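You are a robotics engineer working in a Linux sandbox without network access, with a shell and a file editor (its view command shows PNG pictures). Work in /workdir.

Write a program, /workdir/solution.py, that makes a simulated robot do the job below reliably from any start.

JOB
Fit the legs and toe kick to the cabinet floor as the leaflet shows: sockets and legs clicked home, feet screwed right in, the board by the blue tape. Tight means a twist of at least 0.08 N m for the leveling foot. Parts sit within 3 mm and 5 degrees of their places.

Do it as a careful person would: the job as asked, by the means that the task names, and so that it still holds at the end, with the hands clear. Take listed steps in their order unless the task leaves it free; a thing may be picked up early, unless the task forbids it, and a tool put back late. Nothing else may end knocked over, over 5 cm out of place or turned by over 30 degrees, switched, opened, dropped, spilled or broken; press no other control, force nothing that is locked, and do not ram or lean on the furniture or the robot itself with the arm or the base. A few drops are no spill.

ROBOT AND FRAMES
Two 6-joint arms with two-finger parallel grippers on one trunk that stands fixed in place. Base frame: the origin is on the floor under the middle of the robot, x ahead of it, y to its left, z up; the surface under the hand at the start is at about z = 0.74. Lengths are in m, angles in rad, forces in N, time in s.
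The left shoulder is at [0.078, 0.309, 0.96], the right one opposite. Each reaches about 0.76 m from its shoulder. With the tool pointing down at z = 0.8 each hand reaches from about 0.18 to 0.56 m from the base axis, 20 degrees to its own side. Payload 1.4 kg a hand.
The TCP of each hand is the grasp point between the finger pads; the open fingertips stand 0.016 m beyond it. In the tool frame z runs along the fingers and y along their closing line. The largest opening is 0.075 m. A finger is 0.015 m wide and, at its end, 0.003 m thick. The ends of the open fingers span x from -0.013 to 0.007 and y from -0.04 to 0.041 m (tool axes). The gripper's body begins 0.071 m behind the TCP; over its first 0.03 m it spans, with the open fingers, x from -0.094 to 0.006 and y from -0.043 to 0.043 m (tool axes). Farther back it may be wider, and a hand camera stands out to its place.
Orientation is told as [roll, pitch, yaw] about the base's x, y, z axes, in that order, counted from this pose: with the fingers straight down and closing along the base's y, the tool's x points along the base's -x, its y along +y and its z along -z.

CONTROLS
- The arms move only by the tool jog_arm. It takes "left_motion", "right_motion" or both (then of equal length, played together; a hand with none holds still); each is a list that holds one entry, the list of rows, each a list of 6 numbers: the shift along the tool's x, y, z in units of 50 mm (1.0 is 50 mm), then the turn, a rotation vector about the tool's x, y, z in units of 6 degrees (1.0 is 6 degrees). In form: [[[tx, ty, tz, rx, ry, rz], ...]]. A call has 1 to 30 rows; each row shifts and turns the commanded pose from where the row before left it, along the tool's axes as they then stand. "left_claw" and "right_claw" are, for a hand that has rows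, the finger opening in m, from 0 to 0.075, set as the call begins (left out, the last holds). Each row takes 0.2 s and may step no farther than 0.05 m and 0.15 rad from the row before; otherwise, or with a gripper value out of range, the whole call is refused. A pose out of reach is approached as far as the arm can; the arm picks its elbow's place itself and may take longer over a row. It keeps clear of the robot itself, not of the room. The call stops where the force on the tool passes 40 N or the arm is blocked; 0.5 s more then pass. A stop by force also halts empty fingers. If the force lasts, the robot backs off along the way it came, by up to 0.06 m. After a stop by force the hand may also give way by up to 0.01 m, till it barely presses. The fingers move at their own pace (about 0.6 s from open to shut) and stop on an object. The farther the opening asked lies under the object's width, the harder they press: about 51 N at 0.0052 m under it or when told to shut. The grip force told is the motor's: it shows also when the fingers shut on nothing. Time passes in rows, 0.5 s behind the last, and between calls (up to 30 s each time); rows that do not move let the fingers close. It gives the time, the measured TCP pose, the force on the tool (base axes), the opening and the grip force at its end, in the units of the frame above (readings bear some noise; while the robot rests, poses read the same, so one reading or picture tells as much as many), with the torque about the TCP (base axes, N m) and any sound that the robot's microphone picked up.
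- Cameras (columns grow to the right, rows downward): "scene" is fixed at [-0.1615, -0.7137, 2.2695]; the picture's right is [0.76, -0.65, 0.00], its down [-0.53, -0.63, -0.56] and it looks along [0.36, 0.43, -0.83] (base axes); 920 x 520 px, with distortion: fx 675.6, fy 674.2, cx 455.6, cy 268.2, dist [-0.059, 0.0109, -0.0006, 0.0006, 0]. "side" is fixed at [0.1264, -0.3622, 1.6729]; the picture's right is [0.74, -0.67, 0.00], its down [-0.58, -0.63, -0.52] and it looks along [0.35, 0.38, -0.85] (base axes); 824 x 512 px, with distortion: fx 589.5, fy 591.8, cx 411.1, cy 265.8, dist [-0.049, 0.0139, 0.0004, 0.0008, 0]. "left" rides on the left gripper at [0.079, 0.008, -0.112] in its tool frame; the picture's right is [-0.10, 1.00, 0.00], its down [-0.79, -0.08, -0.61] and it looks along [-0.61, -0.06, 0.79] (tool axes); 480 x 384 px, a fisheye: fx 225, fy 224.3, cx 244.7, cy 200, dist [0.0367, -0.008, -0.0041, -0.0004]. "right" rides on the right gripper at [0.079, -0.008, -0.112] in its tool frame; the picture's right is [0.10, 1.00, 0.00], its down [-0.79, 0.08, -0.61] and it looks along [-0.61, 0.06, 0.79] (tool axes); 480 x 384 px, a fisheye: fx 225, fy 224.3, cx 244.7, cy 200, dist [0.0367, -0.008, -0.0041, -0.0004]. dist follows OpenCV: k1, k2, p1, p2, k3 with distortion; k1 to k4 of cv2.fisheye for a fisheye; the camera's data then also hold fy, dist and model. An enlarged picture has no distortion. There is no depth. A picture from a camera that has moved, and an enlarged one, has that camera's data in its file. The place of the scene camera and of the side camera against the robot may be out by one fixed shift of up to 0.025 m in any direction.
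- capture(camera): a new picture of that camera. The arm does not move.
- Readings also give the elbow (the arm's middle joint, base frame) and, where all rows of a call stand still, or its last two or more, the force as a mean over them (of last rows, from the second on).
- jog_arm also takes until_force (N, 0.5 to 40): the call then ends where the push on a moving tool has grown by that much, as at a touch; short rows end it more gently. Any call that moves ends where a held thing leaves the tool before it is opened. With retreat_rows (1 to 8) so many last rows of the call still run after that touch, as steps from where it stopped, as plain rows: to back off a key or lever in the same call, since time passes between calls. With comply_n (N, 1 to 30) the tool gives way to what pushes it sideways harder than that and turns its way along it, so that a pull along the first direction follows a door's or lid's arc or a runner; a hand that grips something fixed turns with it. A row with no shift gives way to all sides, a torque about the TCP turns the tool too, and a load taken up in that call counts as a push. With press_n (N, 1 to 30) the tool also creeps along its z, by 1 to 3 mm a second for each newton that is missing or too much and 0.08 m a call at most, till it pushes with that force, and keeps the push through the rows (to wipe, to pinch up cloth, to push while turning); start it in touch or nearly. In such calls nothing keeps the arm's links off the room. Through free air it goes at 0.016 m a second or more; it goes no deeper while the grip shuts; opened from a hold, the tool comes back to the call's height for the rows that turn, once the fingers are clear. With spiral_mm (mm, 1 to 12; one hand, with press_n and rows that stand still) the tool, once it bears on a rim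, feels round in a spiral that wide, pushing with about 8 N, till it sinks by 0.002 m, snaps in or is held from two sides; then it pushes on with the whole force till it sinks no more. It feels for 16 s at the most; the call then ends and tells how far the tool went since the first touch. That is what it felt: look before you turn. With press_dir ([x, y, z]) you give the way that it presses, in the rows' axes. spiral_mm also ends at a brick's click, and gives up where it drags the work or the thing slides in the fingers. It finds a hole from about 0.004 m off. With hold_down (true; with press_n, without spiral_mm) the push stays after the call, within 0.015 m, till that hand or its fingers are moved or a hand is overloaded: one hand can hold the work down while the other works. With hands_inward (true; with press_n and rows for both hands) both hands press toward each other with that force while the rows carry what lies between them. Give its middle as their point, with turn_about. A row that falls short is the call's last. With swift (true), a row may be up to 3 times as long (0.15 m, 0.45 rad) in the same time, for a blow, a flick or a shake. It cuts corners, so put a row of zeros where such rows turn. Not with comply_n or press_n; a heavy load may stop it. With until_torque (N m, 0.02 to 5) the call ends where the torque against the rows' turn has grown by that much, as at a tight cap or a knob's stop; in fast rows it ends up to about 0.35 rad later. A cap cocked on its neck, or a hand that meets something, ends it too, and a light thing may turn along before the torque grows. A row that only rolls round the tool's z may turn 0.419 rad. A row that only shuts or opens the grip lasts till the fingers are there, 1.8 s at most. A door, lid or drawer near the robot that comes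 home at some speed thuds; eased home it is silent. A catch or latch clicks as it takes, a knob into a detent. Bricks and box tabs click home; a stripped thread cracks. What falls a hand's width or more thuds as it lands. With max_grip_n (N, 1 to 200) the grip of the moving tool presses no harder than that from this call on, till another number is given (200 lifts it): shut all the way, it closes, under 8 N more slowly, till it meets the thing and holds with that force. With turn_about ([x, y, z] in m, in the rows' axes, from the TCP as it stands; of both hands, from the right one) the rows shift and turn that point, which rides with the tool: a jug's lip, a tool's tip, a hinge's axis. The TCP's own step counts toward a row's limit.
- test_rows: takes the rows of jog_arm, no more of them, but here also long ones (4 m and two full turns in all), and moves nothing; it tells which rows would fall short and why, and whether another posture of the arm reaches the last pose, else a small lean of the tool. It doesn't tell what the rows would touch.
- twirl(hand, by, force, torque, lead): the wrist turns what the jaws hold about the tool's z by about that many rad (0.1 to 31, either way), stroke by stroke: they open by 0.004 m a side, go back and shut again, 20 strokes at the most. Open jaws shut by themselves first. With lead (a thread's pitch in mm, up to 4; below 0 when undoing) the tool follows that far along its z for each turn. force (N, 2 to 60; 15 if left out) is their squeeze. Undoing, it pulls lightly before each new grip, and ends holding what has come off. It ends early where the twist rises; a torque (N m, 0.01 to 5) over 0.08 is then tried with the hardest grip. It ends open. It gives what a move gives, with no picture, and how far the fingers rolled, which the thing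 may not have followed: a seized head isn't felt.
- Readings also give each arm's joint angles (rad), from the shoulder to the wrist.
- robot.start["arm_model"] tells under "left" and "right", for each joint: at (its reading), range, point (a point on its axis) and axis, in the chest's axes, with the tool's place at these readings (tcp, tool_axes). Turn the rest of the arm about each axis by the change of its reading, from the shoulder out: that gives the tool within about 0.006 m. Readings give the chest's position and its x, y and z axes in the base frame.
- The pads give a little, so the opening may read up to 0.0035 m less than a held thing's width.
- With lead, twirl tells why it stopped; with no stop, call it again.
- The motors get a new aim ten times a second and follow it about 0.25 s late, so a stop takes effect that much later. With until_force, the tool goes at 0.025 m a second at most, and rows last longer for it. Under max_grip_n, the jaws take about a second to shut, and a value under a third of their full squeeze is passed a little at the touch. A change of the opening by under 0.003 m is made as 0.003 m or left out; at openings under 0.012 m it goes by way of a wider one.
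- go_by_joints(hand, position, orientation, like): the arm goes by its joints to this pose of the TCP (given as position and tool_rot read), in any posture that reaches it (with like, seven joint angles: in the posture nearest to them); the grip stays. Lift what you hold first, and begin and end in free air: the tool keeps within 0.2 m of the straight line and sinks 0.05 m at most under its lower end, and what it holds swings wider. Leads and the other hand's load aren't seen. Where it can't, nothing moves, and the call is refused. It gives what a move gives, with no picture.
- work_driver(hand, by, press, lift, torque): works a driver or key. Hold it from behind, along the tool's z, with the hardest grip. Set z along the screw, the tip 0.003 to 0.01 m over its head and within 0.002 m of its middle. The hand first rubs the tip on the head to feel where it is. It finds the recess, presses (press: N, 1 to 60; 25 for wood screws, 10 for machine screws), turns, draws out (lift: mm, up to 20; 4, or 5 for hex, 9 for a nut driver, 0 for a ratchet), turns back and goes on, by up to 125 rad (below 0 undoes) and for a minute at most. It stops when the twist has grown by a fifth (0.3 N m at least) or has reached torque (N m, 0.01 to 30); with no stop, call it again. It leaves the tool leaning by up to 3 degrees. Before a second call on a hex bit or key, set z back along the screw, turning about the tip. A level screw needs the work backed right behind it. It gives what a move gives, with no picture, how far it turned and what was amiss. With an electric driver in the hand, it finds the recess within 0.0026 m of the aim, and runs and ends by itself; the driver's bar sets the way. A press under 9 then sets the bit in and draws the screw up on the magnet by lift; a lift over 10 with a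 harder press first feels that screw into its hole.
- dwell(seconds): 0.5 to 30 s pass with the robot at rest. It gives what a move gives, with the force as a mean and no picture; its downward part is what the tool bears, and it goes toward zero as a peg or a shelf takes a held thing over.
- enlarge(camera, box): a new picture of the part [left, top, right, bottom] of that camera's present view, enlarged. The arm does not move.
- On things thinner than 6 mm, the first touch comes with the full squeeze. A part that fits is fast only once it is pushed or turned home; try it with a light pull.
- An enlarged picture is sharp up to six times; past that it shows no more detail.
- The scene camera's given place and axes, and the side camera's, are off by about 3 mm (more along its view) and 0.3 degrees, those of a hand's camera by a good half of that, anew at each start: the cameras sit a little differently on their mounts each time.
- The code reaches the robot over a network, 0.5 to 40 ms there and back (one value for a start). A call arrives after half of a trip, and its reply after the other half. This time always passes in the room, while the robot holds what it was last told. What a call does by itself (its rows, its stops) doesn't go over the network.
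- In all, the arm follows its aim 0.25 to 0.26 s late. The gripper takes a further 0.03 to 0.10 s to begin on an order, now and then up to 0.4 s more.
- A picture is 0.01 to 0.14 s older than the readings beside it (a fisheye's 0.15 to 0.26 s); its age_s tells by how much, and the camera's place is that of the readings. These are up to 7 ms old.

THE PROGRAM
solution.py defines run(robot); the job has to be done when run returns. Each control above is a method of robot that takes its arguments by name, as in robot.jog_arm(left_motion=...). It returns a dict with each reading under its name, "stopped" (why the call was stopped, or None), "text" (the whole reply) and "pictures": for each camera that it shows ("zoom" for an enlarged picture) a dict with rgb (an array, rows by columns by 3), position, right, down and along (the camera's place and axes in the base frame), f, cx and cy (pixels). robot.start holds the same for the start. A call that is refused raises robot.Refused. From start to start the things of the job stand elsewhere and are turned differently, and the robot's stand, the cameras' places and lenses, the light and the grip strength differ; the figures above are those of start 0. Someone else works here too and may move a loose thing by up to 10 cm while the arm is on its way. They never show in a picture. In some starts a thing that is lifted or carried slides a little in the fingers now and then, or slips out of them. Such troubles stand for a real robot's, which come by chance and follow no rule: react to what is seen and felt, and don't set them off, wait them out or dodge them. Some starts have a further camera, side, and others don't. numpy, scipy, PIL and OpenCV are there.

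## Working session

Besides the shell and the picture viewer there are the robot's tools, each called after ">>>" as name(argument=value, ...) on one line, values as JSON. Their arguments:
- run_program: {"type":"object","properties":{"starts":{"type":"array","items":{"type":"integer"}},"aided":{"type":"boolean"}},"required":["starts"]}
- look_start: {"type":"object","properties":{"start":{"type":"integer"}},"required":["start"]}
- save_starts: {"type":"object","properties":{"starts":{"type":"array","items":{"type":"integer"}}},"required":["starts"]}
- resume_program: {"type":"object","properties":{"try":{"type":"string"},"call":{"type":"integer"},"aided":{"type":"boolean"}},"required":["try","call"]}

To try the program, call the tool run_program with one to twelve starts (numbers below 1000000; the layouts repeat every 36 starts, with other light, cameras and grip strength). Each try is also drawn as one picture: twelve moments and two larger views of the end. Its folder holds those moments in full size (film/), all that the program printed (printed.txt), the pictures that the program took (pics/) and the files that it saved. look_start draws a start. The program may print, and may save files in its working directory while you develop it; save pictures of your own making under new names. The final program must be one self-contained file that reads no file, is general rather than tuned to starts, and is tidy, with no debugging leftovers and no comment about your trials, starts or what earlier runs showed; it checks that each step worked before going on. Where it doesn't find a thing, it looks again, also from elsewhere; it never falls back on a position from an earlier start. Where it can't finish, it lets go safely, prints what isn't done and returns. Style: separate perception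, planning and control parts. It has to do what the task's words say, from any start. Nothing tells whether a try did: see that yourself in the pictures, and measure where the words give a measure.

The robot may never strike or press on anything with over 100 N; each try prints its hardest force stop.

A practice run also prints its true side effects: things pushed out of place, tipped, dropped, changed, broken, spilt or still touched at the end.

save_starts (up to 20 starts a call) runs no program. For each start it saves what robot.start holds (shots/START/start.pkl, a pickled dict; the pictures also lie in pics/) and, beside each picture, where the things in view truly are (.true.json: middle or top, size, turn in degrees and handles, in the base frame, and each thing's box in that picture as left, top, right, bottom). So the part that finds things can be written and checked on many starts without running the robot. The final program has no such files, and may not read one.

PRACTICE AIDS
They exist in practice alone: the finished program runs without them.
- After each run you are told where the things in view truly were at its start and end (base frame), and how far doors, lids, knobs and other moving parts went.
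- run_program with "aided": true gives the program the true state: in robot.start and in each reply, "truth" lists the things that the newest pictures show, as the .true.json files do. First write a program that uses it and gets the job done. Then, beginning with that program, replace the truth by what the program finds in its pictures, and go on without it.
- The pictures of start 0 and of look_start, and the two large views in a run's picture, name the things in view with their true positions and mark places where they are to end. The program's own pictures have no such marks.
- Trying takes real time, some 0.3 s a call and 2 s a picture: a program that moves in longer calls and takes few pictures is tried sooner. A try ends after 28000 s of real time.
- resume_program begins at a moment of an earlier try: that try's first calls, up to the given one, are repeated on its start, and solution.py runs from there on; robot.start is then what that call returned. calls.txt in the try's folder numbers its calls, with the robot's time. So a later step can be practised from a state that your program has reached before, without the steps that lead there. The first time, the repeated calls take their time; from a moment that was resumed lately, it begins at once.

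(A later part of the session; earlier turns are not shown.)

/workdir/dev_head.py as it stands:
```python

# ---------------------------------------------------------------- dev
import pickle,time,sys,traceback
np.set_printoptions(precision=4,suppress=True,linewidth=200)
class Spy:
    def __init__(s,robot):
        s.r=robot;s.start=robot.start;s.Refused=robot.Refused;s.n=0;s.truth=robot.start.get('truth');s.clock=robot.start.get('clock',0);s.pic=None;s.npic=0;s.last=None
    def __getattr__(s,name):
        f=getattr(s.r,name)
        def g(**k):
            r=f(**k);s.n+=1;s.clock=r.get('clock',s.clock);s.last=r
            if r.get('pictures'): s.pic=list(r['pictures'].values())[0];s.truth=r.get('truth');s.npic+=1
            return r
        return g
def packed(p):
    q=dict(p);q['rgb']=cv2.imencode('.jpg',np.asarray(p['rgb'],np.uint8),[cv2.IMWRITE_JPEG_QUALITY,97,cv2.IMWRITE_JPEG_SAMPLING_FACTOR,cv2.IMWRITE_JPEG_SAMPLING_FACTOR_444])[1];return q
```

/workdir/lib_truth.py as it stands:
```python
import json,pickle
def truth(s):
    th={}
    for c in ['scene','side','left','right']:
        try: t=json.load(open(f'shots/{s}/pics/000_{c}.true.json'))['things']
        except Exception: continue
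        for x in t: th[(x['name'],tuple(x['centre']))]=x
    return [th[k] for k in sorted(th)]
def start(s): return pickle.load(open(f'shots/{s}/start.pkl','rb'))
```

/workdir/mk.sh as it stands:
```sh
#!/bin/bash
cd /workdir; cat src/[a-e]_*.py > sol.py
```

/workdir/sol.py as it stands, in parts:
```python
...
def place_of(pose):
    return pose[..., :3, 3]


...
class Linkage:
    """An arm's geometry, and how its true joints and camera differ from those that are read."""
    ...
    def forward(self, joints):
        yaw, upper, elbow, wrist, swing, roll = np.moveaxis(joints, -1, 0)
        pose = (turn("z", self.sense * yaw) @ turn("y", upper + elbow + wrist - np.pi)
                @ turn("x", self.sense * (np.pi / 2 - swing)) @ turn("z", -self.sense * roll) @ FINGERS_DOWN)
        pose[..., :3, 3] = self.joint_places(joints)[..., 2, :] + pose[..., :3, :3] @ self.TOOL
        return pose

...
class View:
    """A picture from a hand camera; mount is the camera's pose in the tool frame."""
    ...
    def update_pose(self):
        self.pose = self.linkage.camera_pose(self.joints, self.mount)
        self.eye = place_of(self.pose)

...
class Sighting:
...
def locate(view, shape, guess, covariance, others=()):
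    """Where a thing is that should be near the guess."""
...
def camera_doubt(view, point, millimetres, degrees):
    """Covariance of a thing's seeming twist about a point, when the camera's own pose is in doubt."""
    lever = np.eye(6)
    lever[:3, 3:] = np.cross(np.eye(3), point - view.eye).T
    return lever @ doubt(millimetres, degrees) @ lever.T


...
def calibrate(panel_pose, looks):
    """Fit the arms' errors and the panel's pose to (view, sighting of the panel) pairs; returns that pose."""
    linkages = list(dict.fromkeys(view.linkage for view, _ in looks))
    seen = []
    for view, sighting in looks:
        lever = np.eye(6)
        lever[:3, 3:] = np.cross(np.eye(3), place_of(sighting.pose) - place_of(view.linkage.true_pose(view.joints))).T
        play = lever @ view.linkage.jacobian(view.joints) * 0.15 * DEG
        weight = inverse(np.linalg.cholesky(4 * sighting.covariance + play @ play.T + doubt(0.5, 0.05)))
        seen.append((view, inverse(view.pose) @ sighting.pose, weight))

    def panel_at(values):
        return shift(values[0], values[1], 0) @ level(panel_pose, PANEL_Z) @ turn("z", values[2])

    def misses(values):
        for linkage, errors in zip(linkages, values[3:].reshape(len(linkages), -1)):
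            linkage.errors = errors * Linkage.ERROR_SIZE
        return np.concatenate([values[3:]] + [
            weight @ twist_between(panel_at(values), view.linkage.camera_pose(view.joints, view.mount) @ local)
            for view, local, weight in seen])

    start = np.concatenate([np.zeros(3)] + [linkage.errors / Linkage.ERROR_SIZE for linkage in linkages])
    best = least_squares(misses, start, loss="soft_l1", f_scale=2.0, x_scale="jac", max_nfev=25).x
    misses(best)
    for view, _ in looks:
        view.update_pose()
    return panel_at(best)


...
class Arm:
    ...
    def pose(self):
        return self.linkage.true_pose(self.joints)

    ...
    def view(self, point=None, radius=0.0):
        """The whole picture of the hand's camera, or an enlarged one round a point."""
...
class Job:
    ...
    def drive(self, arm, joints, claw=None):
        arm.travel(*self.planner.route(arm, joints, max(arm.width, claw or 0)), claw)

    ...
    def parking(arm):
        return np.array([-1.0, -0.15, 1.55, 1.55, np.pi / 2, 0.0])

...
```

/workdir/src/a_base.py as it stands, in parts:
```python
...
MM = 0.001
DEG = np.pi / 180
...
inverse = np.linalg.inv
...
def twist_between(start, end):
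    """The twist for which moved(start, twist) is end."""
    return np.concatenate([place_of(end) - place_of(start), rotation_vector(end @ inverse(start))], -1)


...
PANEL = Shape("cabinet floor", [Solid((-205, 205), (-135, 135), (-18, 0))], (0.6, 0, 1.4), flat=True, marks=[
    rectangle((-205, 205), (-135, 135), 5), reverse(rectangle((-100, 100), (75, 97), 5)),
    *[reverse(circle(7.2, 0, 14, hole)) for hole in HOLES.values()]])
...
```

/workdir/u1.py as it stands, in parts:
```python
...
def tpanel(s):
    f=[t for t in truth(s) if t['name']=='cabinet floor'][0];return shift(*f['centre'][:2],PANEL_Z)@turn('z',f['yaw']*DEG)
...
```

>>> run_program(starts=[0,7], aided=true)

```text
start 0: the program crashed; ended at 3 s after 3 calls; force stops 0; side effects: none; picture: runs/019_start0/film.png
truly, at the start (base frame, m): cabinet floor middle [0.462, 0.115, 0.749], turned -92.0 degrees; toe kick clip middle [0.339, -0.234, 0.755], turned -5.0 degrees; toe kick clip middle [0.486, -0.354, 0.755], turned -69.0 degrees; toe kick board middle [0.667, 0.138, 0.784], turned -90.0 degrees; leg socket middle [0.335, 0.395, 0.762], turned -5.0 degrees; cabinet leg middle [0.333, 0.48, 0.756], turned -140.0 degrees; leveling foot middle [0.372, -0.148, 0.759], turned -90.0 degrees; leg socket middle [0.423, 0.428, 0.762], turned -38.0 degrees; cabinet leg middle [0.468, 0.498, 0.756], turned -87.0 degrees; leveling foot middle [0.449, -0.243, 0.759], turned -54.0 degrees; leg socket middle [0.543, 0.388, 0.763], turned -90.0 degrees; cabinet leg middle [0.533, 0.456, 0.78], turned -89.0 degrees; leveling foot middle [0.754, -0.201, 0.759], turned 2.0 degrees; leg socket middle [0.628, 0.388, 0.763], turned -90.0 degrees; cabinet leg middle [0.673, 0.517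, 0.756], turned 126.0 degrees; leveling foot middle [0.597, -0.247, 0.759], turned -173.0 degrees
truly, at the end (base frame, m): cabinet floor middle [0.462, 0.115, 0.749], turned -92.0 degrees; toe kick clip middle [0.339, -0.234, 0.755], turned -5.0 degrees; toe kick clip middle [0.486, -0.354, 0.755], turned -69.0 degrees; toe kick board middle [0.667, 0.138, 0.784], turned -90.0 degrees; leg socket middle [0.335, 0.395, 0.762], turned -5.0 degrees; cabinet leg middle [0.333, 0.48, 0.756], turned -140.0 degrees; leveling foot middle [0.372, -0.148, 0.759], turned -90.0 degrees; leg socket middle [0.423, 0.428, 0.762], turned -38.0 degrees; cabinet leg middle [0.468, 0.498, 0.756], turned -87.0 degrees; leveling foot middle [0.449, -0.243, 0.759], turned -54.0 degrees; leg socket middle [0.543, 0.388, 0.763], turned -90.0 degrees; cabinet leg middle [0.533, 0.456, 0.78], turned -89.0 degrees; leveling foot middle [0.754, -0.201, 0.759], turned 2.0 degrees; leg socket middle [0.628, 0.388, 0.763], turned -90.0 degrees; cabinet leg middle [0.673, 0.517, 0.756], turned 126.0 degrees; leveling foot middle [0.597, -0.247, 0.759], turned -173.0 degrees
Traceback (most recent call last):
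  File "solution.py", line 1054, in run
    looks=job.learn_arms();W=job.world
  File "solution.py", line 1012, in learn_arms
    looks = [self.find_panel()]
             ~~~~~~~~~~~~~~~^^
  File "solution.py", line 1001, in find_panel
    view = self.look_from(arm, np.r_[spot, PANEL_Z], 0.5, slant=slant * DEG)
  File "solution.py", line 992, in look_from
    self.go(arm, joints, None if arm.load else WIDEST)
    ~~~~~~~^^^^^^^^^^^^^^^^^^^^^^^^^^^^^^^^^^^^^^^^^^^
  File "solution.py", line 974, in go
    self.drive(other, self.parking(other))
    ~~~~~~~~~~^^^^^^^^^^^^^^^^^^^^^^^^^^^^
  File "solution.py", line 978, in drive
    arm.travel(*self.planner.route(arm, joints, max(arm.width, claw or 0)), claw)
    ~~~~~~~~~~^^^^^^^^^^^^^^^^^^^^^^^^^^^^^^^^^^^^^^^^^^^^^^^^^^^^^^^^^^^^^^^^^^^
  File "solution.py", line 945, in travel
    raise Setback(f"the {self.side} arm did not get through ({stopped})")
<run_path>.Setback: the right arm did not get through (None)

start 7: the program crashed; ended at 43 s after 22 calls; force stops 0; side effects: none; picture: runs/019_start7/film.png
truly, at the start (base frame, m): cabinet floor middle [0.379, 0.379, 0.749], turned -44.0 degrees; toe kick clip middle [0.576, 0.111, 0.755], turned 66.0 degrees; toe kick clip middle [0.765, 0.227, 0.755], turned 27.0 degrees; toe kick board middle [0.506, 0.563, 0.784], turned -39.0 degrees; leg socket middle [0.095, 0.502, 0.763], turned -45.0 degrees; cabinet leg middle [-0.008, 0.547, 0.756], turned 7.0 degrees; leveling foot middle [0.51, 0.047, 0.759], turned -8.0 degrees; leg socket middle [0.155, 0.563, 0.763], turned -45.0 degrees; cabinet leg middle [0.065, 0.614, 0.756], turned -97.0 degrees; leveling foot middle [0.689, 0.084, 0.759], turned -14.0 degrees; leg socket middle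 [0.215, 0.623, 0.763], turned -45.0 degrees; cabinet leg middle [0.127, 0.66, 0.756], turned 29.0 degrees; leveling foot middle [0.594, 0.244, 0.759], turned -45.0 degrees; leg socket middle [0.275, 0.683, 0.763], turned -45.0 degrees; cabinet leg middle [0.222, 0.736, 0.756], turned 73.0 degrees; leveling foot middle [0.625, 0.01, 0.759], turned 39.0 degrees
truly, at the end (base frame, m): cabinet floor middle [0.379, 0.379, 0.749], turned -44.0 degrees; toe kick clip middle [0.576, 0.111, 0.755], turned 66.0 degrees; toe kick clip middle [0.765, 0.227, 0.755], turned 27.0 degrees; toe kick board middle [0.506, 0.563, 0.784], turned -39.0 degrees; leg socket middle [0.095, 0.502, 0.763], turned -45.0 degrees; cabinet leg middle [-0.008, 0.547, 0.756], turned 7.0 degrees; leveling foot middle [0.51, 0.047, 0.759], turned -8.0 degrees; leg socket middle [0.155, 0.563, 0.763], turned -45.0 degrees; cabinet leg middle [0.065, 0.614, 0.756], turned -97.0 degrees; leveling foot middle [0.689, 0.084, 0.759], turned -14.0 degrees; leg socket middle [0.215, 0.623, 0.763], turned -45.0 degrees; cabinet leg middle [0.127, 0.66, 0.756], turned 29.0 degrees; leveling foot middle [0.594, 0.244, 0.759], turned -45.0 degrees; leg socket middle [0.275, 0.683, 0.763], turned -45.0 degrees; cabinet leg middle [0.222, 0.736, 0.756], turned 73.0 degrees; leveling foot middle [0.625, 0.01, 0.759], turned 39.0 degrees
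Traceback (most recent call last):
  File "solution.py", line 1054, in run
    looks=job.learn_arms();W=job.world
  File "solution.py", line 1022, in learn_arms
    view = self.look_from(arm, point, distance, bearing=bearing * DEG, slant=slant * DEG, roll=roll * DEG)
  File "solution.py", line 992, in look_from
    self.go(arm, joints, None if arm.load else WIDEST)
    ~~~~~~~^^^^^^^^^^^^^^^^^^^^^^^^^^^^^^^^^^^^^^^^^^^
  File "solution.py", line 975, in go
    self.drive(arm, joints, claw)
    ~~~~~~~~~~^^^^^^^^^^^^^^^^^^^
  File "solution.py", line 978, in drive
    arm.travel(*self.planner.route(arm, joints, max(arm.width, claw or 0)), claw)
    ~~~~~~~~~~^^^^^^^^^^^^^^^^^^^^^^^^^^^^^^^^^^^^^^^^^^^^^^^^^^^^^^^^^^^^^^^^^^^
  File "solution.py", line 945, in travel
    raise Setback(f"the {self.side} arm did not get through ({stopped})")
<run_path>.Setback: the right arm did not get through (None)
```

```bash
cd /workdir && cat > dev_t.py <<'E'
def run(robot):
    R=Spy(robot);job=Job(R)
    for arm in job.arms[::-1]:
        try: job.drive(arm,job.parking(arm))
        except Setback as e: print(e)
        print(arm.side,arm.joints,place_of(arm.aim),place_of(arm.read_pose),R.last['text'][:200],[ (k,v) for k,v in R.last.items() if 'reach' in k or 'clear' in k])
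E
cat sol.py dev_head.py dev_t.py > solution.py; tail -3 runs/019_start7/calls.txt; ls runs/019_start7/pics | head -30 | tr '\n' ' '
```

```text
20 36.7 s jog_arm
21 42.7 s jog_arm
22 43.4 s jog_arm
000_left.json 000_left.png 000_right.json 000_right.png 000_scene.json 000_scene.png 000_side.json 000_side.png 001_left.json 001_left.png 002_right.json 002_right.png 006_left.json 006_left.png 008_left.json 008_left.png 011_left.json 011_left.png 014_left.json 014_left.png 016_left.json 016_left.png 019_left.json 019_left.png 021_left.json 021_left.png 024_left.json 024_left.png 
```

>>> run_program(starts=[0], aided=true)

```text
start 0: the program ran to its end; ended at 6 s after 4 calls; force stops 0; side effects: none; picture: runs/020_start0/film.png
truly, at the start (base frame, m): cabinet floor middle [0.462, 0.115, 0.749], turned -92.0 degrees; toe kick clip middle [0.339, -0.234, 0.755], turned -5.0 degrees; toe kick clip middle [0.486, -0.354, 0.755], turned -69.0 degrees; toe kick board middle [0.667, 0.138, 0.784], turned -90.0 degrees; leg socket middle [0.335, 0.395, 0.762], turned -5.0 degrees; cabinet leg middle [0.333, 0.48, 0.756], turned -140.0 degrees; leveling foot middle [0.372, -0.148, 0.759], turned -90.0 degrees; leg socket middle [0.423, 0.428, 0.762], turned -38.0 degrees; cabinet leg middle [0.468, 0.498, 0.756], turned -87.0 degrees; leveling foot middle [0.449, -0.243, 0.759], turned -54.0 degrees; leg socket middle [0.543, 0.388, 0.763], turned -90.0 degrees; cabinet leg middle [0.533, 0.456, 0.78], turned -89.0 degrees; leveling foot middle [0.754, -0.201, 0.759], turned 2.0 degrees; leg socket middle [0.628, 0.388, 0.763], turned -90.0 degrees; cabinet leg middle [0.673, 0.517, 0.756], turned 126.0 degrees; leveling foot middle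 [0.597, -0.247, 0.759], turned -173.0 degrees
truly, at the end (base frame, m): cabinet floor middle [0.462, 0.115, 0.749], turned -92.0 degrees; toe kick clip middle [0.339, -0.234, 0.755], turned -5.0 degrees; toe kick clip middle [0.486, -0.354, 0.755], turned -69.0 degrees; toe kick board middle [0.667, 0.138, 0.784], turned -90.0 degrees; leg socket middle [0.335, 0.395, 0.762], turned -5.0 degrees; cabinet leg middle [0.333, 0.48, 0.756], turned -140.0 degrees; leveling foot middle [0.372, -0.148, 0.759], turned -90.0 degrees; leg socket middle [0.423, 0.428, 0.762], turned -38.0 degrees; cabinet leg middle [0.468, 0.498, 0.756], turned -87.0 degrees; leveling foot middle [0.449, -0.243, 0.759], turned -54.0 degrees; leg socket middle [0.543, 0.388, 0.763], turned -90.0 degrees; cabinet leg middle [0.533, 0.456, 0.78], turned -89.0 degrees; leveling foot middle [0.754, -0.201, 0.759], turned 2.0 degrees; leg socket middle [0.628, 0.388, 0.763], turned -90.0 degrees; cabinet leg middle [0.673, 0.517, 0.756], turned 126.0 degrees; leveling foot middle [0.597, -0.247, 0.759], turned -173.0 degrees
the right arm did not get through (None)
right [-0.9203 -0.1476  1.5727  1.5255  1.5746  0.0301] [ 0.1759 -0.4805  1.0774] [ 0.1922 -0.4726  1.0717] clock: 3.2
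left_position: [0.2797, 0.4369, 0.9585]
left_tool_rot: [0.007, 0.003, 0.005]
left_force: [-0.5, -0.4, 0.3]
left_wrist_torque: [-0.02, 0.01, 0.01]
left_width: 0.075
left_gripper_force: 0.0
l [('right hand out of reach, approached as far as the arm can', 'row 13 (row 13: joint 4 at its end (1 is at the shoulder); short by 0.019 m and 0.052 rad)')]
left [-1.0009 -0.1551  1.5734  1.5292  1.5739 -0.0098] [0.1759 0.4805 1.0774] [0.1755 0.482  1.073 ] clock: 6.0
left_position: [0.1755, 0.482, 1.073]
left_tool_rot: [0.005, -0.194, 0.991]
left_force: [0.4, 0.7, -1.1]
left_mean force: [0.12, 0.16, -1.24]
left_wrist_torque: [0.05, 0.0, -0.04]
left_widt []
```

```bash
cd /workdir && sed -i 's/np.array(\[-1.0, -0.15, 1.55, 1.55, np.pi \/ 2, 0.0\])/np.array([-1.0, -0.15, 1.8, 1.25, np.pi \/ 2, 0.0])/' src/e_job.py && ./mk.sh && python - <<'E'
from u1 import *
m=start(0)['arm_model']
for h in m:
    if h in('left','right'): print(h,[j['range'] for j in m[h]['joints']] if 'joints' in m[h] else m[h].keys())
L=Linkage('left');q=Job.parking(None);print(L.forward(q)[:3].round(2))
E
cat >> dev_head.py <<'E'
def guarded(f):
    def g(robot):
        try: f(robot)
        except Exception as e:
            tb=traceback.extract_tb(e.__traceback__);print('CRASH',repr(e),[(t.name,t.lineno) for t in tb[-4:]])
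    return g
E
sed -i 's/^def run/@guarded\ndef run/' dev_survey.py; cat sol.py dev_head.py dev_survey.py > solution.py
```

```text
left dict_keys(['at', 'range', 'point', 'axis', 'slides', 'tcp', 'tool_axes'])
right dict_keys(['at', 'range', 'point', 'axis', 'slides', 'tcp', 'tool_axes'])
[[-0.52 -0.84  0.13  0.19]
 [-0.82  0.54  0.2   0.51]
 [-0.24  0.   -0.97  1.02]]
```

>>> run_program(starts=[0,7], aided=true)

```text
start 0: the program ran to its end; ended at 92 s after 65 calls; force stops 0; side effects: none; picture: runs/021_start0/film.png
truly, at the start (base frame, m): cabinet floor middle [0.462, 0.115, 0.749], turned -92.0 degrees; toe kick clip middle [0.339, -0.234, 0.755], turned -5.0 degrees; toe kick clip middle [0.486, -0.354, 0.755], turned -69.0 degrees; toe kick board middle [0.667, 0.138, 0.784], turned -90.0 degrees; leg socket middle [0.335, 0.395, 0.762], turned -5.0 degrees; cabinet leg middle [0.333, 0.48, 0.756], turned -140.0 degrees; leveling foot middle [0.372, -0.148, 0.759], turned -90.0 degrees; leg socket middle [0.423, 0.428, 0.762], turned -38.0 degrees; cabinet leg middle [0.468, 0.498, 0.756], turned -87.0 degrees; leveling foot middle [0.449, -0.243, 0.759], turned -54.0 degrees; leg socket middle [0.543, 0.388, 0.763], turned -90.0 degrees; cabinet leg middle [0.533, 0.456, 0.78], turned -89.0 degrees; leveling foot middle [0.754, -0.201, 0.759], turned 2.0 degrees; leg socket middle [0.628, 0.388, 0.763], turned -90.0 degrees; cabinet leg middle [0.673, 0.517, 0.756], turned 126.0 degrees; leveling foot middle [0.597, -0.247, 0.759], turned -173.0 degrees
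truly, at the end (base frame, m): cabinet floor middle [0.462, 0.115, 0.749], turned -92.0 degrees; toe kick clip middle [0.339, -0.234, 0.755], turned -5.0 degrees; toe kick clip middle [0.486, -0.354, 0.755], turned -69.0 degrees; toe kick board middle [0.667, 0.138, 0.784], turned -90.0 degrees; leg socket middle [0.335, 0.395, 0.762], turned -5.0 degrees; cabinet leg middle [0.333, 0.48, 0.756], turned -140.0 degrees; leveling foot middle [0.372, -0.148, 0.759], turned -90.0 degrees; leg socket middle [0.423, 0.428, 0.762], turned -38.0 degrees; cabinet leg middle [0.468, 0.498, 0.756], turned -87.0 degrees; leveling foot middle [0.449, -0.243, 0.759], turned -54.0 degrees; leg socket middle [0.543, 0.388, 0.763], turned -90.0 degrees; cabinet leg middle [0.533, 0.456, 0.78], turned -89.0 degrees; leveling foot middle [0.754, -0.201, 0.759], turned 2.0 degrees; leg socket middle [0.628, 0.388, 0.763], turned -90.0 degrees; cabinet leg middle [0.673, 0.517, 0.756], turned 126.0 degrees; leveling foot middle [0.597, -0.247, 0.759], turned -173.0 degrees
looks 15 panel err [3.8 3.6] -0.1 t 67.3 61 8
['16.4/1.9', '19.6/2.1', '18.7/2.4', '21.8/3.2', '24.0/3.2']

start 7: the program ran to its end; ended at 103 s after 70 calls; force stops 0; side effects: none; picture: runs/021_start7/film.png
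truly, at the start (base frame, m): cabinet floor middle [0.379, 0.379, 0.749], turned -44.0 degrees; toe kick clip middle [0.576, 0.111, 0.755], turned 66.0 degrees; toe kick clip middle [0.765, 0.227, 0.755], turned 27.0 degrees; toe kick board middle [0.506, 0.563, 0.784], turned -39.0 degrees; leg socket middle [0.095, 0.502, 0.763], turned -45.0 degrees; cabinet leg middle [-0.008, 0.547, 0.756], turned 7.0 degrees; leveling foot middle [0.51, 0.047, 0.759], turned -8.0 degrees; leg socket middle [0.155, 0.563, 0.763], turned -45.0 degrees; cabinet leg middle [0.065, 0.614, 0.756], turned -97.0 degrees; leveling foot middle [0.689, 0.084, 0.759], turned -14.0 degrees; leg socket middle [0.215, 0.623, 0.763], turned -45.0 degrees; cabinet leg middle [0.127, 0.66, 0.756], turned 29.0 degrees; leveling foot middle [0.594, 0.244, 0.759], turned -45.0 degrees; leg socket middle [0.275, 0.683, 0.763], turned -45.0 degrees; cabinet leg middle [0.222, 0.736, 0.756], turned 73.0 degrees; leveling foot middle [0.625, 0.01, 0.759], turned 39.0 degrees
truly, at the end (base frame, m): cabinet floor middle [0.379, 0.379, 0.749], turned -44.0 degrees; toe kick clip middle [0.576, 0.111, 0.755], turned 66.0 degrees; toe kick clip middle [0.765, 0.227, 0.755], turned 27.0 degrees; toe kick board middle [0.506, 0.563, 0.784], turned -39.0 degrees; leg socket middle [0.095, 0.502, 0.763], turned -45.0 degrees; cabinet leg middle [-0.008, 0.547, 0.756], turned 7.0 degrees; leveling foot middle [0.51, 0.047, 0.759], turned -8.0 degrees; leg socket middle [0.155, 0.563, 0.763], turned -45.0 degrees; cabinet leg middle [0.065, 0.614, 0.756], turned -97.0 degrees; leveling foot middle [0.689, 0.084, 0.759], turned -14.0 degrees; leg socket middle [0.215, 0.623, 0.763], turned -45.0 degrees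; cabinet leg middle [0.127, 0.66, 0.756], turned 29.0 degrees; leveling foot middle [0.594, 0.244, 0.759], turned -45.0 degrees; leg socket middle [0.275, 0.683, 0.763], turned -45.0 degrees; cabinet leg middle [0.222, 0.736, 0.756], turned 73.0 degrees; leveling foot middle [0.625, 0.01, 0.759], turned 39.0 degrees
looks 15 panel err [11.7  4.2] -2.5 t 79.0 68 9
['28.7/3.2', '25.3/3.5', '24.9/3.4', '27.2/3.9', '9.0/1.0']
```

```bash
cd /workdir && cat runs/021_start0/pics/006_left.json | head -c 700; echo; cat >> u1.py <<'E'
E
cat > u2.py <<'E'
from u1 import *
import json,glob
def loadpic(f):
    p=json.load(open(f[:-4]+'.json'));p['rgb']=cv2.imread(f)[:,:,::-1];return p
def unpack(p):
    q=dict(p);q['rgb']=cv2.imdecode(p['rgb'],1)[:,:,::-1];return q
if __name__=='__main__':
    D=pickle.load(open('runs/021_start0/survey.pkl','rb'))
    for d in D[::3]: print(d['side'],(d['errors']/Linkage.ERROR_SIZE).round(1))
    M={d['side']:d['mount'] for d in D};L={h:Linkage(h) for h in M};looks=[];P=tpanel(0)
    for f in sorted(glob.glob('runs/021_start0/pics/*.png'))[6:21]:
        h=f.split('_')[-1][:-4];v=View(loadpic(f),L[h],M[h],.075);s=locate(v,PANEL,P,camera_doubt(v,place_of(P),18,4));looks.append((v,s))
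        tw=twist_between(P,s.pose);print(h,v.joints.round(2),'%.2f %.2f'%(s.match,s.in_view),(tw[:3]/MM).round(1),(tw[3:]/DEG).round(1))
    loc=[inverse(v.pose)@s.pose for v,s in looks];Q=calibrate(P,looks);print(twist_between(P,Q))
    for h in L: print((L[h].errors/Linkage.ERROR_SIZE).round(1))
    print([ (np.linalg.norm(twist_between(Q,v.pose@l)[:3])/MM).round(1).item() for (v,s),l in zip(looks,loc)])
E
python u2.py
```

```text
{"position": [0.2052, 0.2393, 1.1131], "right": [0.3907, 0.9205, -0.0025], "down": [0.5309, -0.2232, 0.8174], "along": [0.752, -0.3206, -0.5759], "f": 225.0, "cx": 244.7, "cy": 200.0, "fy": 224.3, "dist": [0.0367, -0.008, -0.0041, -0.0004], "model": "fisheye", "age_s": 0.211}
left [  0.5  -2.3   4.5  -1.   -0.2   0.4   0.4   1.   -0.1  -0.9   0.9   2.   -0.1  -1.2 -10.7  -8.4   0. ]
right [  3.8   0.3   3.8  -1.6   0.6   0.5  -0.7   0.8   0.1   0.9   6.2   2.1 -13.6  -0.5   2.4   2.3   0.4]
left [ 0.38 -0.11  1.72  1.23  1.57  0.08] 1.00 0.93 [-11.1  -9.2  -4.3] [-1.6  2.2  0.4]
left [0.3  0.16 1.43 1.32 1.54 0.09] 1.00 0.98 [-10.3 -10.4  -1.4] [-1.9  2.1  0.5]
left [0.09 0.17 1.76 0.99 1.49 1.23] 0.87 0.75 [-2.1 -8.3  3.5] [-2.2  1.4  0.7]
left [ 0.29  0.18  1.75  0.98  1.54 -0.94] 0.95 0.85 [-9.2 -5.7 -1.8] [-1.4  2.1  0.4]
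left [ 0.1  -0.25  2.5   0.24  1.49 -0.01] 1.00 1.00 [-6.1 -9.  -0.1] [-1.7  1.4 -0.4]
left [ 0.49  0.71  1.1   1.37  1.78 -0.74] 0.89 0.73 [-9.9 -0.5 -1.5] [-1.2  2.5  1.1]
left [-0.11  0.69  1.16  1.36  1.27  0.93] 0.87 0.74 [ 1.9 -8.3 10.1] [-2.5  1.3  1.3]
left [0.05 0.84 0.96 1.38 1.53 0.38] 0.87 0.69 [-2.  -7.4  7.2] [-2.2  1.8  1. ]
right [0.73 0.34 1.29 1.12 1.56 0.08] 1.00 0.94 [-9.5 -6.1 -5.1] [ 1.6  3.9 -4. ]
right [ 0.71  0.57  1.19  1.14  1.56 -0.95] 0.93 0.79 [-1.8 -8.8 -2.9] [ 1.4  3.3 -4.4]
right [0.57 0.55 1.23 1.16 1.5  1.36] 0.94 0.82 [ 0.4 -3.5  0.7] [ 1.6  3.7 -4.4]
right [0.59 0.11 2.18 0.24 1.52 0.3 ] 1.00 0.95 [-1.  -0.8 -2.2] [ 2.8  4.  -2.5]
right [0.35 0.88 0.84 1.38 1.21 1.04] 0.89 0.85 [2.9 0.1 4.9] [ 0.9  4.4 -4.3]
right [ 0.87  0.9   0.8   1.38  1.84 -0.7 ] 0.91 0.48 [  0.9 -10.8  -0.5] [ 1.7  2.4 -4.4]
right [0.53 0.99 0.68 1.38 1.54 0.08] 0.93 0.69 [ 3.5 -0.3  3.5] [ 1.2  3.1 -4.5]
[ 0.0069 -0.0005  0.      0.      0.      0.0112]
[ 0.5  0.1 -0.3 -0.3  0.6  0.  -0.2 -0.3  0.  -0.9 -0.4  0.1  0.9  0.1 -0.8 -0.4 -0.2]
[ 0.7  0.3  0.1 -0.6  0.6 -1.4 -0.1 -0.1 -0.   0.9  0.6 -0.4 -0.  -0.4 -0.5 -0.2 -0. ]
[0.4, 0.6, 1.4, 0.4, 1.1, 1.3, 0.5, 0.8, 1.6, 1.6, 0.7, 1.8, 2.9, 3.1, 2.1]
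```

```bash
cd /workdir && python - <<'E'
s=open('src/b_see.py').read()
s=s.replace('''    for view, _ in looks:
        view.update_pose()
    return panel_at(best)''','''    for (view, sighting), (_, local, _) in zip(looks, seen):
        view.update_pose()
        sighting.pose = view.pose @ local
    return panel_at(best)''')
open('src/b_see.py','w').write(s)
E
./mk.sh; cat sol.py dev_head.py dev_survey.py > solution.py
```

```text
(no output)
```

>>> run_program(starts=[0,5,7,19,23,26,28,34], aided=true)

```text
start 0: the program ran to its end; ended at 90 s after 66 calls; force stops 0; side effects: none; picture: runs/022_start0/film.png
truly, at the start (base frame, m): cabinet floor middle [0.462, 0.115, 0.749], turned -92.0 degrees; toe kick clip middle [0.339, -0.234, 0.755], turned -5.0 degrees; toe kick clip middle [0.486, -0.354, 0.755], turned -69.0 degrees; toe kick board middle [0.667, 0.138, 0.784], turned -90.0 degrees; leg socket middle [0.335, 0.395, 0.762], turned -5.0 degrees; cabinet leg middle [0.333, 0.48, 0.756], turned -140.0 degrees; leveling foot middle [0.372, -0.148, 0.759], turned -90.0 degrees; leg socket middle [0.423, 0.428, 0.762], turned -38.0 degrees; cabinet leg middle [0.468, 0.498, 0.756], turned -87.0 degrees; leveling foot middle [0.449, -0.243, 0.759], turned -54.0 degrees; leg socket middle [0.543, 0.388, 0.763], turned -90.0 degrees; cabinet leg middle [0.533, 0.456, 0.78], turned -89.0 degrees; leveling foot middle [0.754, -0.201, 0.759], turned 2.0 degrees; leg socket middle [0.628, 0.388, 0.763], turned -90.0 degrees; cabinet leg middle [0.673, 0.517, 0.756], turned 126.0 degrees; leveling foot middle [0.597, -0.247, 0.759], turned -173.0 degrees
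truly, at the end (base frame, m): cabinet floor middle [0.462, 0.115, 0.749], turned -92.0 degrees; toe kick clip middle [0.339, -0.234, 0.755], turned -5.0 degrees; toe kick clip middle [0.486, -0.354, 0.755], turned -69.0 degrees; toe kick board middle [0.667, 0.138, 0.784], turned -90.0 degrees; leg socket middle [0.335, 0.395, 0.762], turned -5.0 degrees; cabinet leg middle [0.333, 0.48, 0.756], turned -140.0 degrees; leveling foot middle [0.372, -0.148, 0.759], turned -90.0 degrees; leg socket middle [0.423, 0.428, 0.762], turned -38.0 degrees; cabinet leg middle [0.468, 0.498, 0.756], turned -87.0 degrees; leveling foot middle [0.449, -0.243, 0.759], turned -54.0 degrees; leg socket middle [0.543, 0.388, 0.763], turned -90.0 degrees; cabinet leg middle [0.533, 0.456, 0.78], turned -89.0 degrees; leveling foot middle [0.754, -0.201, 0.759], turned 2.0 degrees; leg socket middle [0.628, 0.388, 0.763], turned -90.0 degrees; cabinet leg middle [0.673, 0.517, 0.756], turned 126.0 degrees; leveling foot middle [0.597, -0.247, 0.759], turned -173.0 degrees
looks 15 panel err [ 6.3 -0.1] 0.6 t 65.8 57 6
['2.8/0.5', '2.2/0.3', '2.2/0.2', '7.9/0.9', '6.0/0.5']

start 5: the program ran to its end; ended at 91 s after 65 calls; force stops 0; side effects: none; picture: runs/022_start5/film.png
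truly, at the start (base frame, m): cabinet floor middle [0.465, 0.119, 0.749], turned -90.0 degrees; toe kick clip middle [0.606, -0.342, 0.755], turned -116.0 degrees; toe kick clip middle [0.698, -0.238, 0.755], turned 0.0 degrees; toe kick board middle [0.668, 0.12, 0.784], turned -90.0 degrees; leg socket middle [0.373, 0.388, 0.763], turned -90.0 degrees; cabinet leg middle [0.344, 0.498, 0.756], turned -155.0 degrees; leveling foot middle [0.368, -0.237, 0.759], turned -132.0 degrees; leg socket middle [0.458, 0.388, 0.763], turned -90.0 degrees; cabinet leg middle [0.426, 0.469, 0.756], turned 37.0 degrees; leveling foot middle [0.457, -0.148, 0.759], turned -90.0 degrees; leg socket middle [0.543, 0.388, 0.763], turned -90.0 degrees; cabinet leg middle [0.514, 0.489, 0.756], turned 7.0 degrees; leveling foot middle [0.495, -0.22, 0.759], turned -11.0 degrees; leg socket middle [0.628, 0.388, 0.763], turned -90.0 degrees; cabinet leg middle [0.617, 0.482, 0.756], turned 159.0 degrees; leveling foot middle [0.746, -0.122, 0.759], turned -82.0 degrees
truly, at the end (base frame, m): cabinet floor middle [0.465, 0.119, 0.749], turned -90.0 degrees; toe kick clip middle [0.606, -0.342, 0.755], turned -116.0 degrees; toe kick clip middle [0.698, -0.238, 0.755], turned 0.0 degrees; toe kick board middle [0.668, 0.12, 0.784], turned -90.0 degrees; leg socket middle [0.373, 0.388, 0.763], turned -90.0 degrees; cabinet leg middle [0.344, 0.498, 0.756], turned -155.0 degrees; leveling foot middle [0.368, -0.237, 0.759], turned -132.0 degrees; leg socket middle [0.458, 0.388, 0.763], turned -90.0 degrees; cabinet leg middle [0.426, 0.469, 0.756], turned 37.0 degrees; leveling foot middle [0.457, -0.148, 0.759], turned -90.0 degrees; leg socket middle [0.543, 0.388, 0.763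], turned -90.0 degrees; cabinet leg middle [0.514, 0.489, 0.756], turned 7.0 degrees; leveling foot middle [0.495, -0.22, 0.759], turned -11.0 degrees; leg socket middle [0.628, 0.388, 0.763], turned -90.0 degrees; cabinet leg middle [0.617, 0.482, 0.756], turned 159.0 degrees; leveling foot middle [0.746, -0.122, 0.759], turned -82.0 degrees
looks 15 panel err [-4.3  8.8] 1.0 t 66.1 55 6
['4.7/0.7', '4.8/0.6', '3.3/0.3', '8.1/0.9', '5.6/0.5']

start 7: the program ran to its end; ended at 103 s after 69 calls; force stops 0; side effects: none; picture: runs/022_start7/film.png
truly, at the start (base frame, m): cabinet floor middle [0.379, 0.379, 0.749], turned -44.0 degrees; toe kick clip middle [0.576, 0.111, 0.755], turned 66.0 degrees; toe kick clip middle [0.765, 0.227, 0.755], turned 27.0 degrees; toe kick board middle [0.506, 0.563, 0.784], turned -39.0 degrees; leg socket middle [0.095, 0.502, 0.763], turned -45.0 degrees; cabinet leg middle [-0.008, 0.547, 0.756], turned 7.0 degrees; leveling foot middle [0.51, 0.047, 0.759], turned -8.0 degrees; leg socket middle [0.155, 0.563, 0.763], turned -45.0 degrees; cabinet leg middle [0.065, 0.614, 0.756], turned -97.0 degrees; leveling foot middle [0.689, 0.084, 0.759], turned -14.0 degrees; leg socket middle [0.215, 0.623, 0.763], turned -45.0 degrees; cabinet leg middle [0.127, 0.66, 0.756], turned 29.0 degrees; leveling foot middle [0.594, 0.244, 0.759], turned -45.0 degrees; leg socket middle [0.275, 0.683, 0.763], turned -45.0 degrees; cabinet leg middle [0.222, 0.736, 0.756], turned 73.0 degrees; leveling foot middle [0.625, 0.01, 0.759], turned 39.0 degrees
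truly, at the end (base frame, m): cabinet floor middle [0.379, 0.379, 0.749], turned -44.0 degrees; toe kick clip middle [0.576, 0.111, 0.755], turned 66.0 degrees; toe kick clip middle [0.765, 0.227, 0.755], turned 27.0 degrees; toe kick board middle [0.506, 0.563, 0.784], turned -39.0 degrees; leg socket middle [0.095, 0.502, 0.763], turned -45.0 degrees; cabinet leg middle [-0.008, 0.547, 0.756], turned 7.0 degrees; leveling foot middle [0.51, 0.047, 0.759], turned -8.0 degrees; leg socket middle [0.155, 0.563, 0.763], turned -45.0 degrees; cabinet leg middle [0.065, 0.614, 0.756], turned -97.0 degrees; leveling foot middle [0.689, 0.084, 0.759], turned -14.0 degrees; leg socket middle [0.215, 0.623, 0.763], turned -45.0 degrees; cabinet leg middle [0.127, 0.66, 0.756], turned 29.0 degrees; leveling foot middle [0.594, 0.244, 0.759], turned -45.0 degrees; leg socket middle [0.275, 0.683, 0.763], turned -45.0 degrees; cabinet leg middle [0.222, 0.736, 0.756], turned 73.0 degrees; leveling foot middle [0.625, 0.01, 0.759], turned 39.0 degrees
looks 15 panel err [12.5 -8.3] -2.2 t 80.1 68 6
['4.3/0.5', '4.0/0.4', '1.7/0.2', '1.9/0.8', '1.4/0.2']

start 19: the program ran to its end; ended at 86 s after 65 calls; force stops 0; side effects: none; picture: runs/022_start19/film.png
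truly, at the start (base frame, m): cabinet floor middle [0.431, 0.075, 0.749], turned -89.0 degrees; toe kick clip middle [0.348, -0.351, 0.755], turned -26.0 degrees; toe kick clip middle [0.591, -0.338, 0.755], turned -88.0 degrees; toe kick board middle [0.646, 0.095, 0.784], turned -90.0 degrees; leg socket middle [0.323, 0.338, 0.763], turned -90.0 degrees; cabinet leg middle [0.328, 0.425, 0.756], turned 115.0 degrees; leveling foot middle [0.322, -0.198, 0.759], turned -90.0 degrees; leg socket middle [0.408, 0.338, 0.763], turned -90.0 degrees; cabinet leg middle [0.413, 0.43, 0.756], turned -121.0 degrees; leveling foot middle [0.614, -0.217, 0.759], turned 128.0 degrees; leg socket middle [0.493, 0.338, 0.763], turned -90.0 degrees; cabinet leg middle [0.513, 0.477, 0.756], turned -105.0 degrees; leveling foot middle [0.492, -0.198, 0.759], turned -90.0 degrees; leg socket middle [0.578, 0.338, 0.763], turned -90.0 degrees; cabinet leg middle [0.622, 0.409, 0.756], turned 136.0 degrees; leveling foot middle [0.44, -0.286, 0.759], turned 23.0 degrees
truly, at the end (base frame, m): cabinet floor middle [0.431, 0.075, 0.749], turned -89.0 degrees; toe kick clip middle [0.348, -0.351, 0.755], turned -26.0 degrees; toe kick clip middle [0.591, -0.338, 0.755], turned -88.0 degrees; toe kick board middle [0.646, 0.095, 0.784], turned -90.0 degrees; leg socket middle [0.323, 0.338, 0.763], turned -90.0 degrees; cabinet leg middle [0.328, 0.425, 0.756], turned 115.0 degrees; leveling foot middle [0.322, -0.198, 0.759], turned -90.0 degrees; leg socket middle [0.408, 0.338, 0.763], turned -90.0 degrees; cabinet leg middle [0.413, 0.43, 0.756], turned -121.0 degrees; leveling foot middle [0.614, -0.217, 0.759], turned 128.0 degrees; leg socket middle [0.493, 0.338,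 0.763], turned -90.0 degrees; cabinet leg middle [0.513, 0.477, 0.756], turned -105.0 degrees; leveling foot middle [0.492, -0.198, 0.759], turned -90.0 degrees; leg socket middle [0.578, 0.338, 0.763], turned -90.0 degrees; cabinet leg middle [0.622, 0.409, 0.756], turned 136.0 degrees; leveling foot middle [0.44, -0.286, 0.759], turned 23.0 degrees
looks 15 panel err [-4.7  0.4] 0.0 t 62.1 54 6
['3.0/0.5', '3.0/0.4', '2.0/0.3', '9.4/0.9', '6.6/0.8']

start 23: the program ran to its end; ended at 91 s after 64 calls; force stops 0; side effects: none; picture: runs/022_start23/film.png
truly, at the start (base frame, m): cabinet floor middle [0.471, 0.154, 0.749], turned -94.0 degrees; toe kick clip middle [0.437, -0.21, 0.755], turned -74.0 degrees; toe kick clip middle [0.681, -0.178, 0.755], turned 115.0 degrees; toe kick board middle [0.693, 0.147, 0.784], turned -90.0 degrees; leg socket middle [0.323, 0.435, 0.761], turned -56.0 degrees; cabinet leg middle [0.333, 0.523, 0.756], turned -25.0 degrees; leveling foot middle [0.341, -0.184, 0.759], turned -39.0 degrees; leg socket middle [0.458, 0.438, 0.763], turned -90.0 degrees; cabinet leg middle [0.46, 0.527, 0.756], turned -167.0 degrees; leveling foot middle [0.532, -0.172, 0.759], turned -103.0 degrees; leg socket middle [0.543, 0.438, 0.763], turned -90.0 degrees; cabinet leg middle [0.57, 0.505, 0.756], turned 130.0 degrees; leveling foot middle [0.502, -0.288, 0.759], turned 97.0 degrees; leg socket middle [0.628, 0.438, 0.763], turned -90.0 degrees; cabinet leg middle [0.758, 0.496, 0.756], turned 148.0 degrees; leveling foot middle [0.657, -0.267, 0.759], turned -19.0 degrees
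truly, at the end (base frame, m): cabinet floor middle [0.471, 0.154, 0.749], turned -94.0 degrees; toe kick clip middle [0.437, -0.21, 0.755], turned -74.0 degrees; toe kick clip middle [0.681, -0.178, 0.755], turned 115.0 degrees; toe kick board middle [0.693, 0.147, 0.784], turned -90.0 degrees; leg socket middle [0.323, 0.435, 0.761], turned -56.0 degrees; cabinet leg middle [0.333, 0.523, 0.756], turned -25.0 degrees; leveling foot middle [0.341, -0.184, 0.759], turned -39.0 degrees; leg socket middle [0.458, 0.438, 0.763], turned -90.0 degrees; cabinet leg middle [0.46, 0.527, 0.756], turned -167.0 degrees; leveling foot middle [0.532, -0.172, 0.759], turned -103.0 degrees; leg socket middle [0.543, 0.438, 0.763], turned -90.0 degrees; cabinet leg middle [0.57, 0.505, 0.756], turned 130.0 degrees; leveling foot middle [0.502, -0.288, 0.759], turned 97.0 degrees; leg socket middle [0.628, 0.438, 0.763], turned -90.0 degrees; cabinet leg middle [0.758, 0.496, 0.756], turned 148.0 degrees; leveling foot middle [0.657, -0.267, 0.759], turned -19.0 degrees
looks 15 panel err [ 2.6 -9.8] -1.7 t 65.7 57 6
['5.7/1.1', '3.3/0.6', '1.9/0.2', '7.6/0.7', '9.3/0.6']

start 26: the program ran to its end; ended at 87 s after 64 calls; force stops 0; side effects: none; picture: runs/022_start26/film.png
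truly, at the start (base frame, m): cabinet floor middle [0.339, 0.066, 0.749], turned -93.0 degrees; toe kick clip middle [0.281, -0.304, 0.755], turned -171.0 degrees; toe kick clip middle [0.492, -0.345, 0.755], turned 162.0 degrees; toe kick board middle [0.518, 0.07, 0.784], turned -90.0 degrees; leg socket middle [0.188, 0.37, 0.761], turned 2.0 degrees; cabinet leg middle [0.214, 0.44, 0.756], turned 6.0 degrees; leveling foot middle [0.222, -0.198, 0.759], turned -90.0 degrees; leg socket middle [0.308, 0.338, 0.763], turned -90.0 degrees; cabinet leg middle [0.305, 0.407, 0.756], turned 14.0 degrees; leveling foot middle [0.307, -0.198, 0.759], turned -90.0 degrees; leg socket middle [0.393, 0.338, 0.763], turned -90.0 degrees; cabinet leg middle [0.361, 0.417, 0.756], turned 101.0 degrees; leveling foot middle [0.392, -0.198, 0.759], turned -90.0 degrees; leg socket middle [0.478, 0.338, 0.763], turned -90.0 degrees; cabinet leg middle [0.547, 0.421, 0.756], turned 134.0 degrees; leveling foot middle [0.383, -0.37, 0.759], turned 166.0 degrees
truly, at the end (base frame, m): cabinet floor middle [0.339, 0.066, 0.749], turned -93.0 degrees; toe kick clip middle [0.281, -0.304, 0.755], turned -171.0 degrees; toe kick clip middle [0.492, -0.345, 0.755], turned 162.0 degrees; toe kick board middle [0.518, 0.07, 0.784], turned -90.0 degrees; leg socket middle [0.188, 0.37, 0.761], turned 2.0 degrees; cabinet leg middle [0.214, 0.44, 0.756], turned 6.0 degrees; leveling foot middle [0.222, -0.198, 0.759], turned -90.0 degrees; leg socket middle [0.308, 0.338, 0.763], turned -90.0 degrees; cabinet leg middle [0.305, 0.407, 0.756], turned 14.0 degrees; leveling foot middle [0.307, -0.198, 0.759], turned -90.0 degrees; leg socket middle [0.393, 0.338, 0.763], turned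 -90.0 degrees; cabinet leg middle [0.361, 0.417, 0.756], turned 101.0 degrees; leveling foot middle [0.392, -0.198, 0.759], turned -90.0 degrees; leg socket middle [0.478, 0.338, 0.763], turned -90.0 degrees; cabinet leg middle [0.547, 0.421, 0.756], turned 134.0 degrees; leveling foot middle [0.383, -0.37, 0.759], turned 166.0 degrees
looks 15 panel err [-14.9  -5.1] -1.8 t 62.6 58 6
['7.9/1.2', '6.1/0.7', '1.8/0.2', '5.6/0.8', '5.2/0.6']

start 28: the program ran to its end; ended at 90 s after 65 calls; force stops 0; side effects: none; picture: runs/022_start28/film.png
truly, at the start (base frame, m): cabinet floor middle [0.483, 0.116, 0.749], turned -89.0 degrees; toe kick clip middle [0.775, -0.149, 0.755], turned -93.0 degrees; toe kick clip middle [0.739, -0.233, 0.755], turned -72.0 degrees; toe kick board middle [0.668, 0.12, 0.784], turned -90.0 degrees; leg socket middle [0.366, 0.426, 0.762], turned 25.0 degrees; cabinet leg middle [0.435, 0.524, 0.756], turned -6.0 degrees; leveling foot middle [0.363, -0.341, 0.759], turned 161.0 degrees; leg socket middle [0.458, 0.388, 0.763], turned -90.0 degrees; cabinet leg middle [0.521, 0.493, 0.78], turned -105.0 degrees; leveling foot middle [0.372, -0.147, 0.759], turned -26.0 degrees; leg socket middle [0.543, 0.388, 0.763], turned -90.0 degrees; cabinet leg middle [0.654, 0.468, 0.756], turned -106.0 degrees; leveling foot middle [0.522, -0.196, 0.759], turned 57.0 degrees; leg socket middle [0.628, 0.388, 0.763], turned -90.0 degrees; cabinet leg middle [0.726, 0.464, 0.756], turned -34.0 degrees; leveling foot middle [0.479, -0.282, 0.759], turned 62.0 degrees
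truly, at the end (base frame, m): cabinet floor middle [0.483, 0.116, 0.749], turned -89.0 degrees; toe kick clip middle [0.775, -0.149, 0.755], turned -93.0 degrees; toe kick clip middle [0.739, -0.233, 0.755], turned -72.0 degrees; toe kick board middle [0.668, 0.12, 0.784], turned -90.0 degrees; leg socket middle [0.366, 0.426, 0.762], turned 25.0 degrees; cabinet leg middle [0.435, 0.524, 0.756], turned -6.0 degrees; leveling foot middle [0.363, -0.341, 0.759], turned 161.0 degrees; leg socket middle [0.458, 0.388, 0.763], turned -90.0 degrees; cabinet leg middle [0.521, 0.493, 0.78], turned -105.0 degrees; leveling foot middle [0.372, -0.147, 0.759], turned -26.0 degrees; leg socket middle [0.543, 0.388, 0.763], turned -90.0 degrees; cabinet leg middle [0.654, 0.468, 0.756], turned -106.0 degrees; leveling foot middle [0.522, -0.196, 0.759], turned 57.0 degrees; leg socket middle [0.628, 0.388, 0.763], turned -90.0 degrees; cabinet leg middle [0.726, 0.464, 0.756], turned -34.0 degrees; leveling foot middle [0.479, -0.282, 0.759], turned 62.0 degrees
looks 15 panel err [ 1.6 -8.2] -1.8 t 64.2 57 6
['3.3/0.3', '2.4/0.1', '1.7/0.2', '4.8/0.5', '11.0/0.8']

start 34: the program ran to its end; ended at 96 s after 64 calls; force stops 0; side effects: none; picture: runs/022_start34/film.png
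truly, at the start (base frame, m): cabinet floor middle [0.384, 0.281, 0.749], turned -94.0 degrees; toe kick clip middle [0.334, -0.07, 0.755], turned 141.0 degrees; toe kick clip middle [0.585, -0.079, 0.755], turned -124.0 degrees; toe kick board middle [0.568, 0.27, 0.784], turned -90.0 degrees; leg socket middle [0.273, 0.538, 0.763], turned -90.0 degrees; cabinet leg middle [0.283, 0.647, 0.756], turned 10.0 degrees; leveling foot middle [0.226, -0.003, 0.759], turned -116.0 degrees; leg socket middle [0.358, 0.538, 0.763], turned -90.0 degrees; cabinet leg middle [0.372, 0.65, 0.756], turned -8.0 degrees; leveling foot middle [0.283, -0.177, 0.759], turned -12.0 degrees; leg socket middle [0.443, 0.538, 0.763], turned -90.0 degrees; cabinet leg middle [0.606, 0.611, 0.756], turned 5.0 degrees; leveling foot middle [0.443, 0.002, 0.759], turned -90.0 degrees; leg socket middle [0.528, 0.538, 0.763], turned -90.0 degrees; cabinet leg middle [0.45, 0.611, 0.78], turned -88.0 degrees; leveling foot middle [0.679, 0.045, 0.759], turned 109.0 degrees
truly, at the end (base frame, m): cabinet floor middle [0.384, 0.281, 0.749], turned -94.0 degrees; toe kick clip middle [0.334, -0.07, 0.755], turned 141.0 degrees; toe kick clip middle [0.585, -0.079, 0.755], turned -124.0 degrees; toe kick board middle [0.568, 0.27, 0.784], turned -90.0 degrees; leg socket middle [0.273, 0.538, 0.763], turned -90.0 degrees; cabinet leg middle [0.283, 0.647, 0.756], turned 10.0 degrees; leveling foot middle [0.226, -0.003, 0.759], turned -116.0 degrees; leg socket middle [0.358, 0.538, 0.763], turned -90.0 degrees; cabinet leg middle [0.372, 0.65, 0.756], turned -8.0 degrees; leveling foot middle [0.283, -0.177, 0.759], turned -12.0 degrees; leg socket middle [0.443, 0.538, 0.763], turned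 -90.0 degrees; cabinet leg middle [0.606, 0.611, 0.756], turned 5.0 degrees; leveling foot middle [0.443, 0.002, 0.759], turned -90.0 degrees; leg socket middle [0.528, 0.538, 0.763], turned -90.0 degrees; cabinet leg middle [0.45, 0.611, 0.78], turned -88.0 degrees; leveling foot middle [0.679, 0.045, 0.759], turned 109.0 degrees
looks 15 panel err [ 23.7 -23. ] -3.6 t 70.2 61 7
['1.4/0.2', '6.9/1.0', '3.2/0.2', '5.8/0.7', '5.3/0.4']
```

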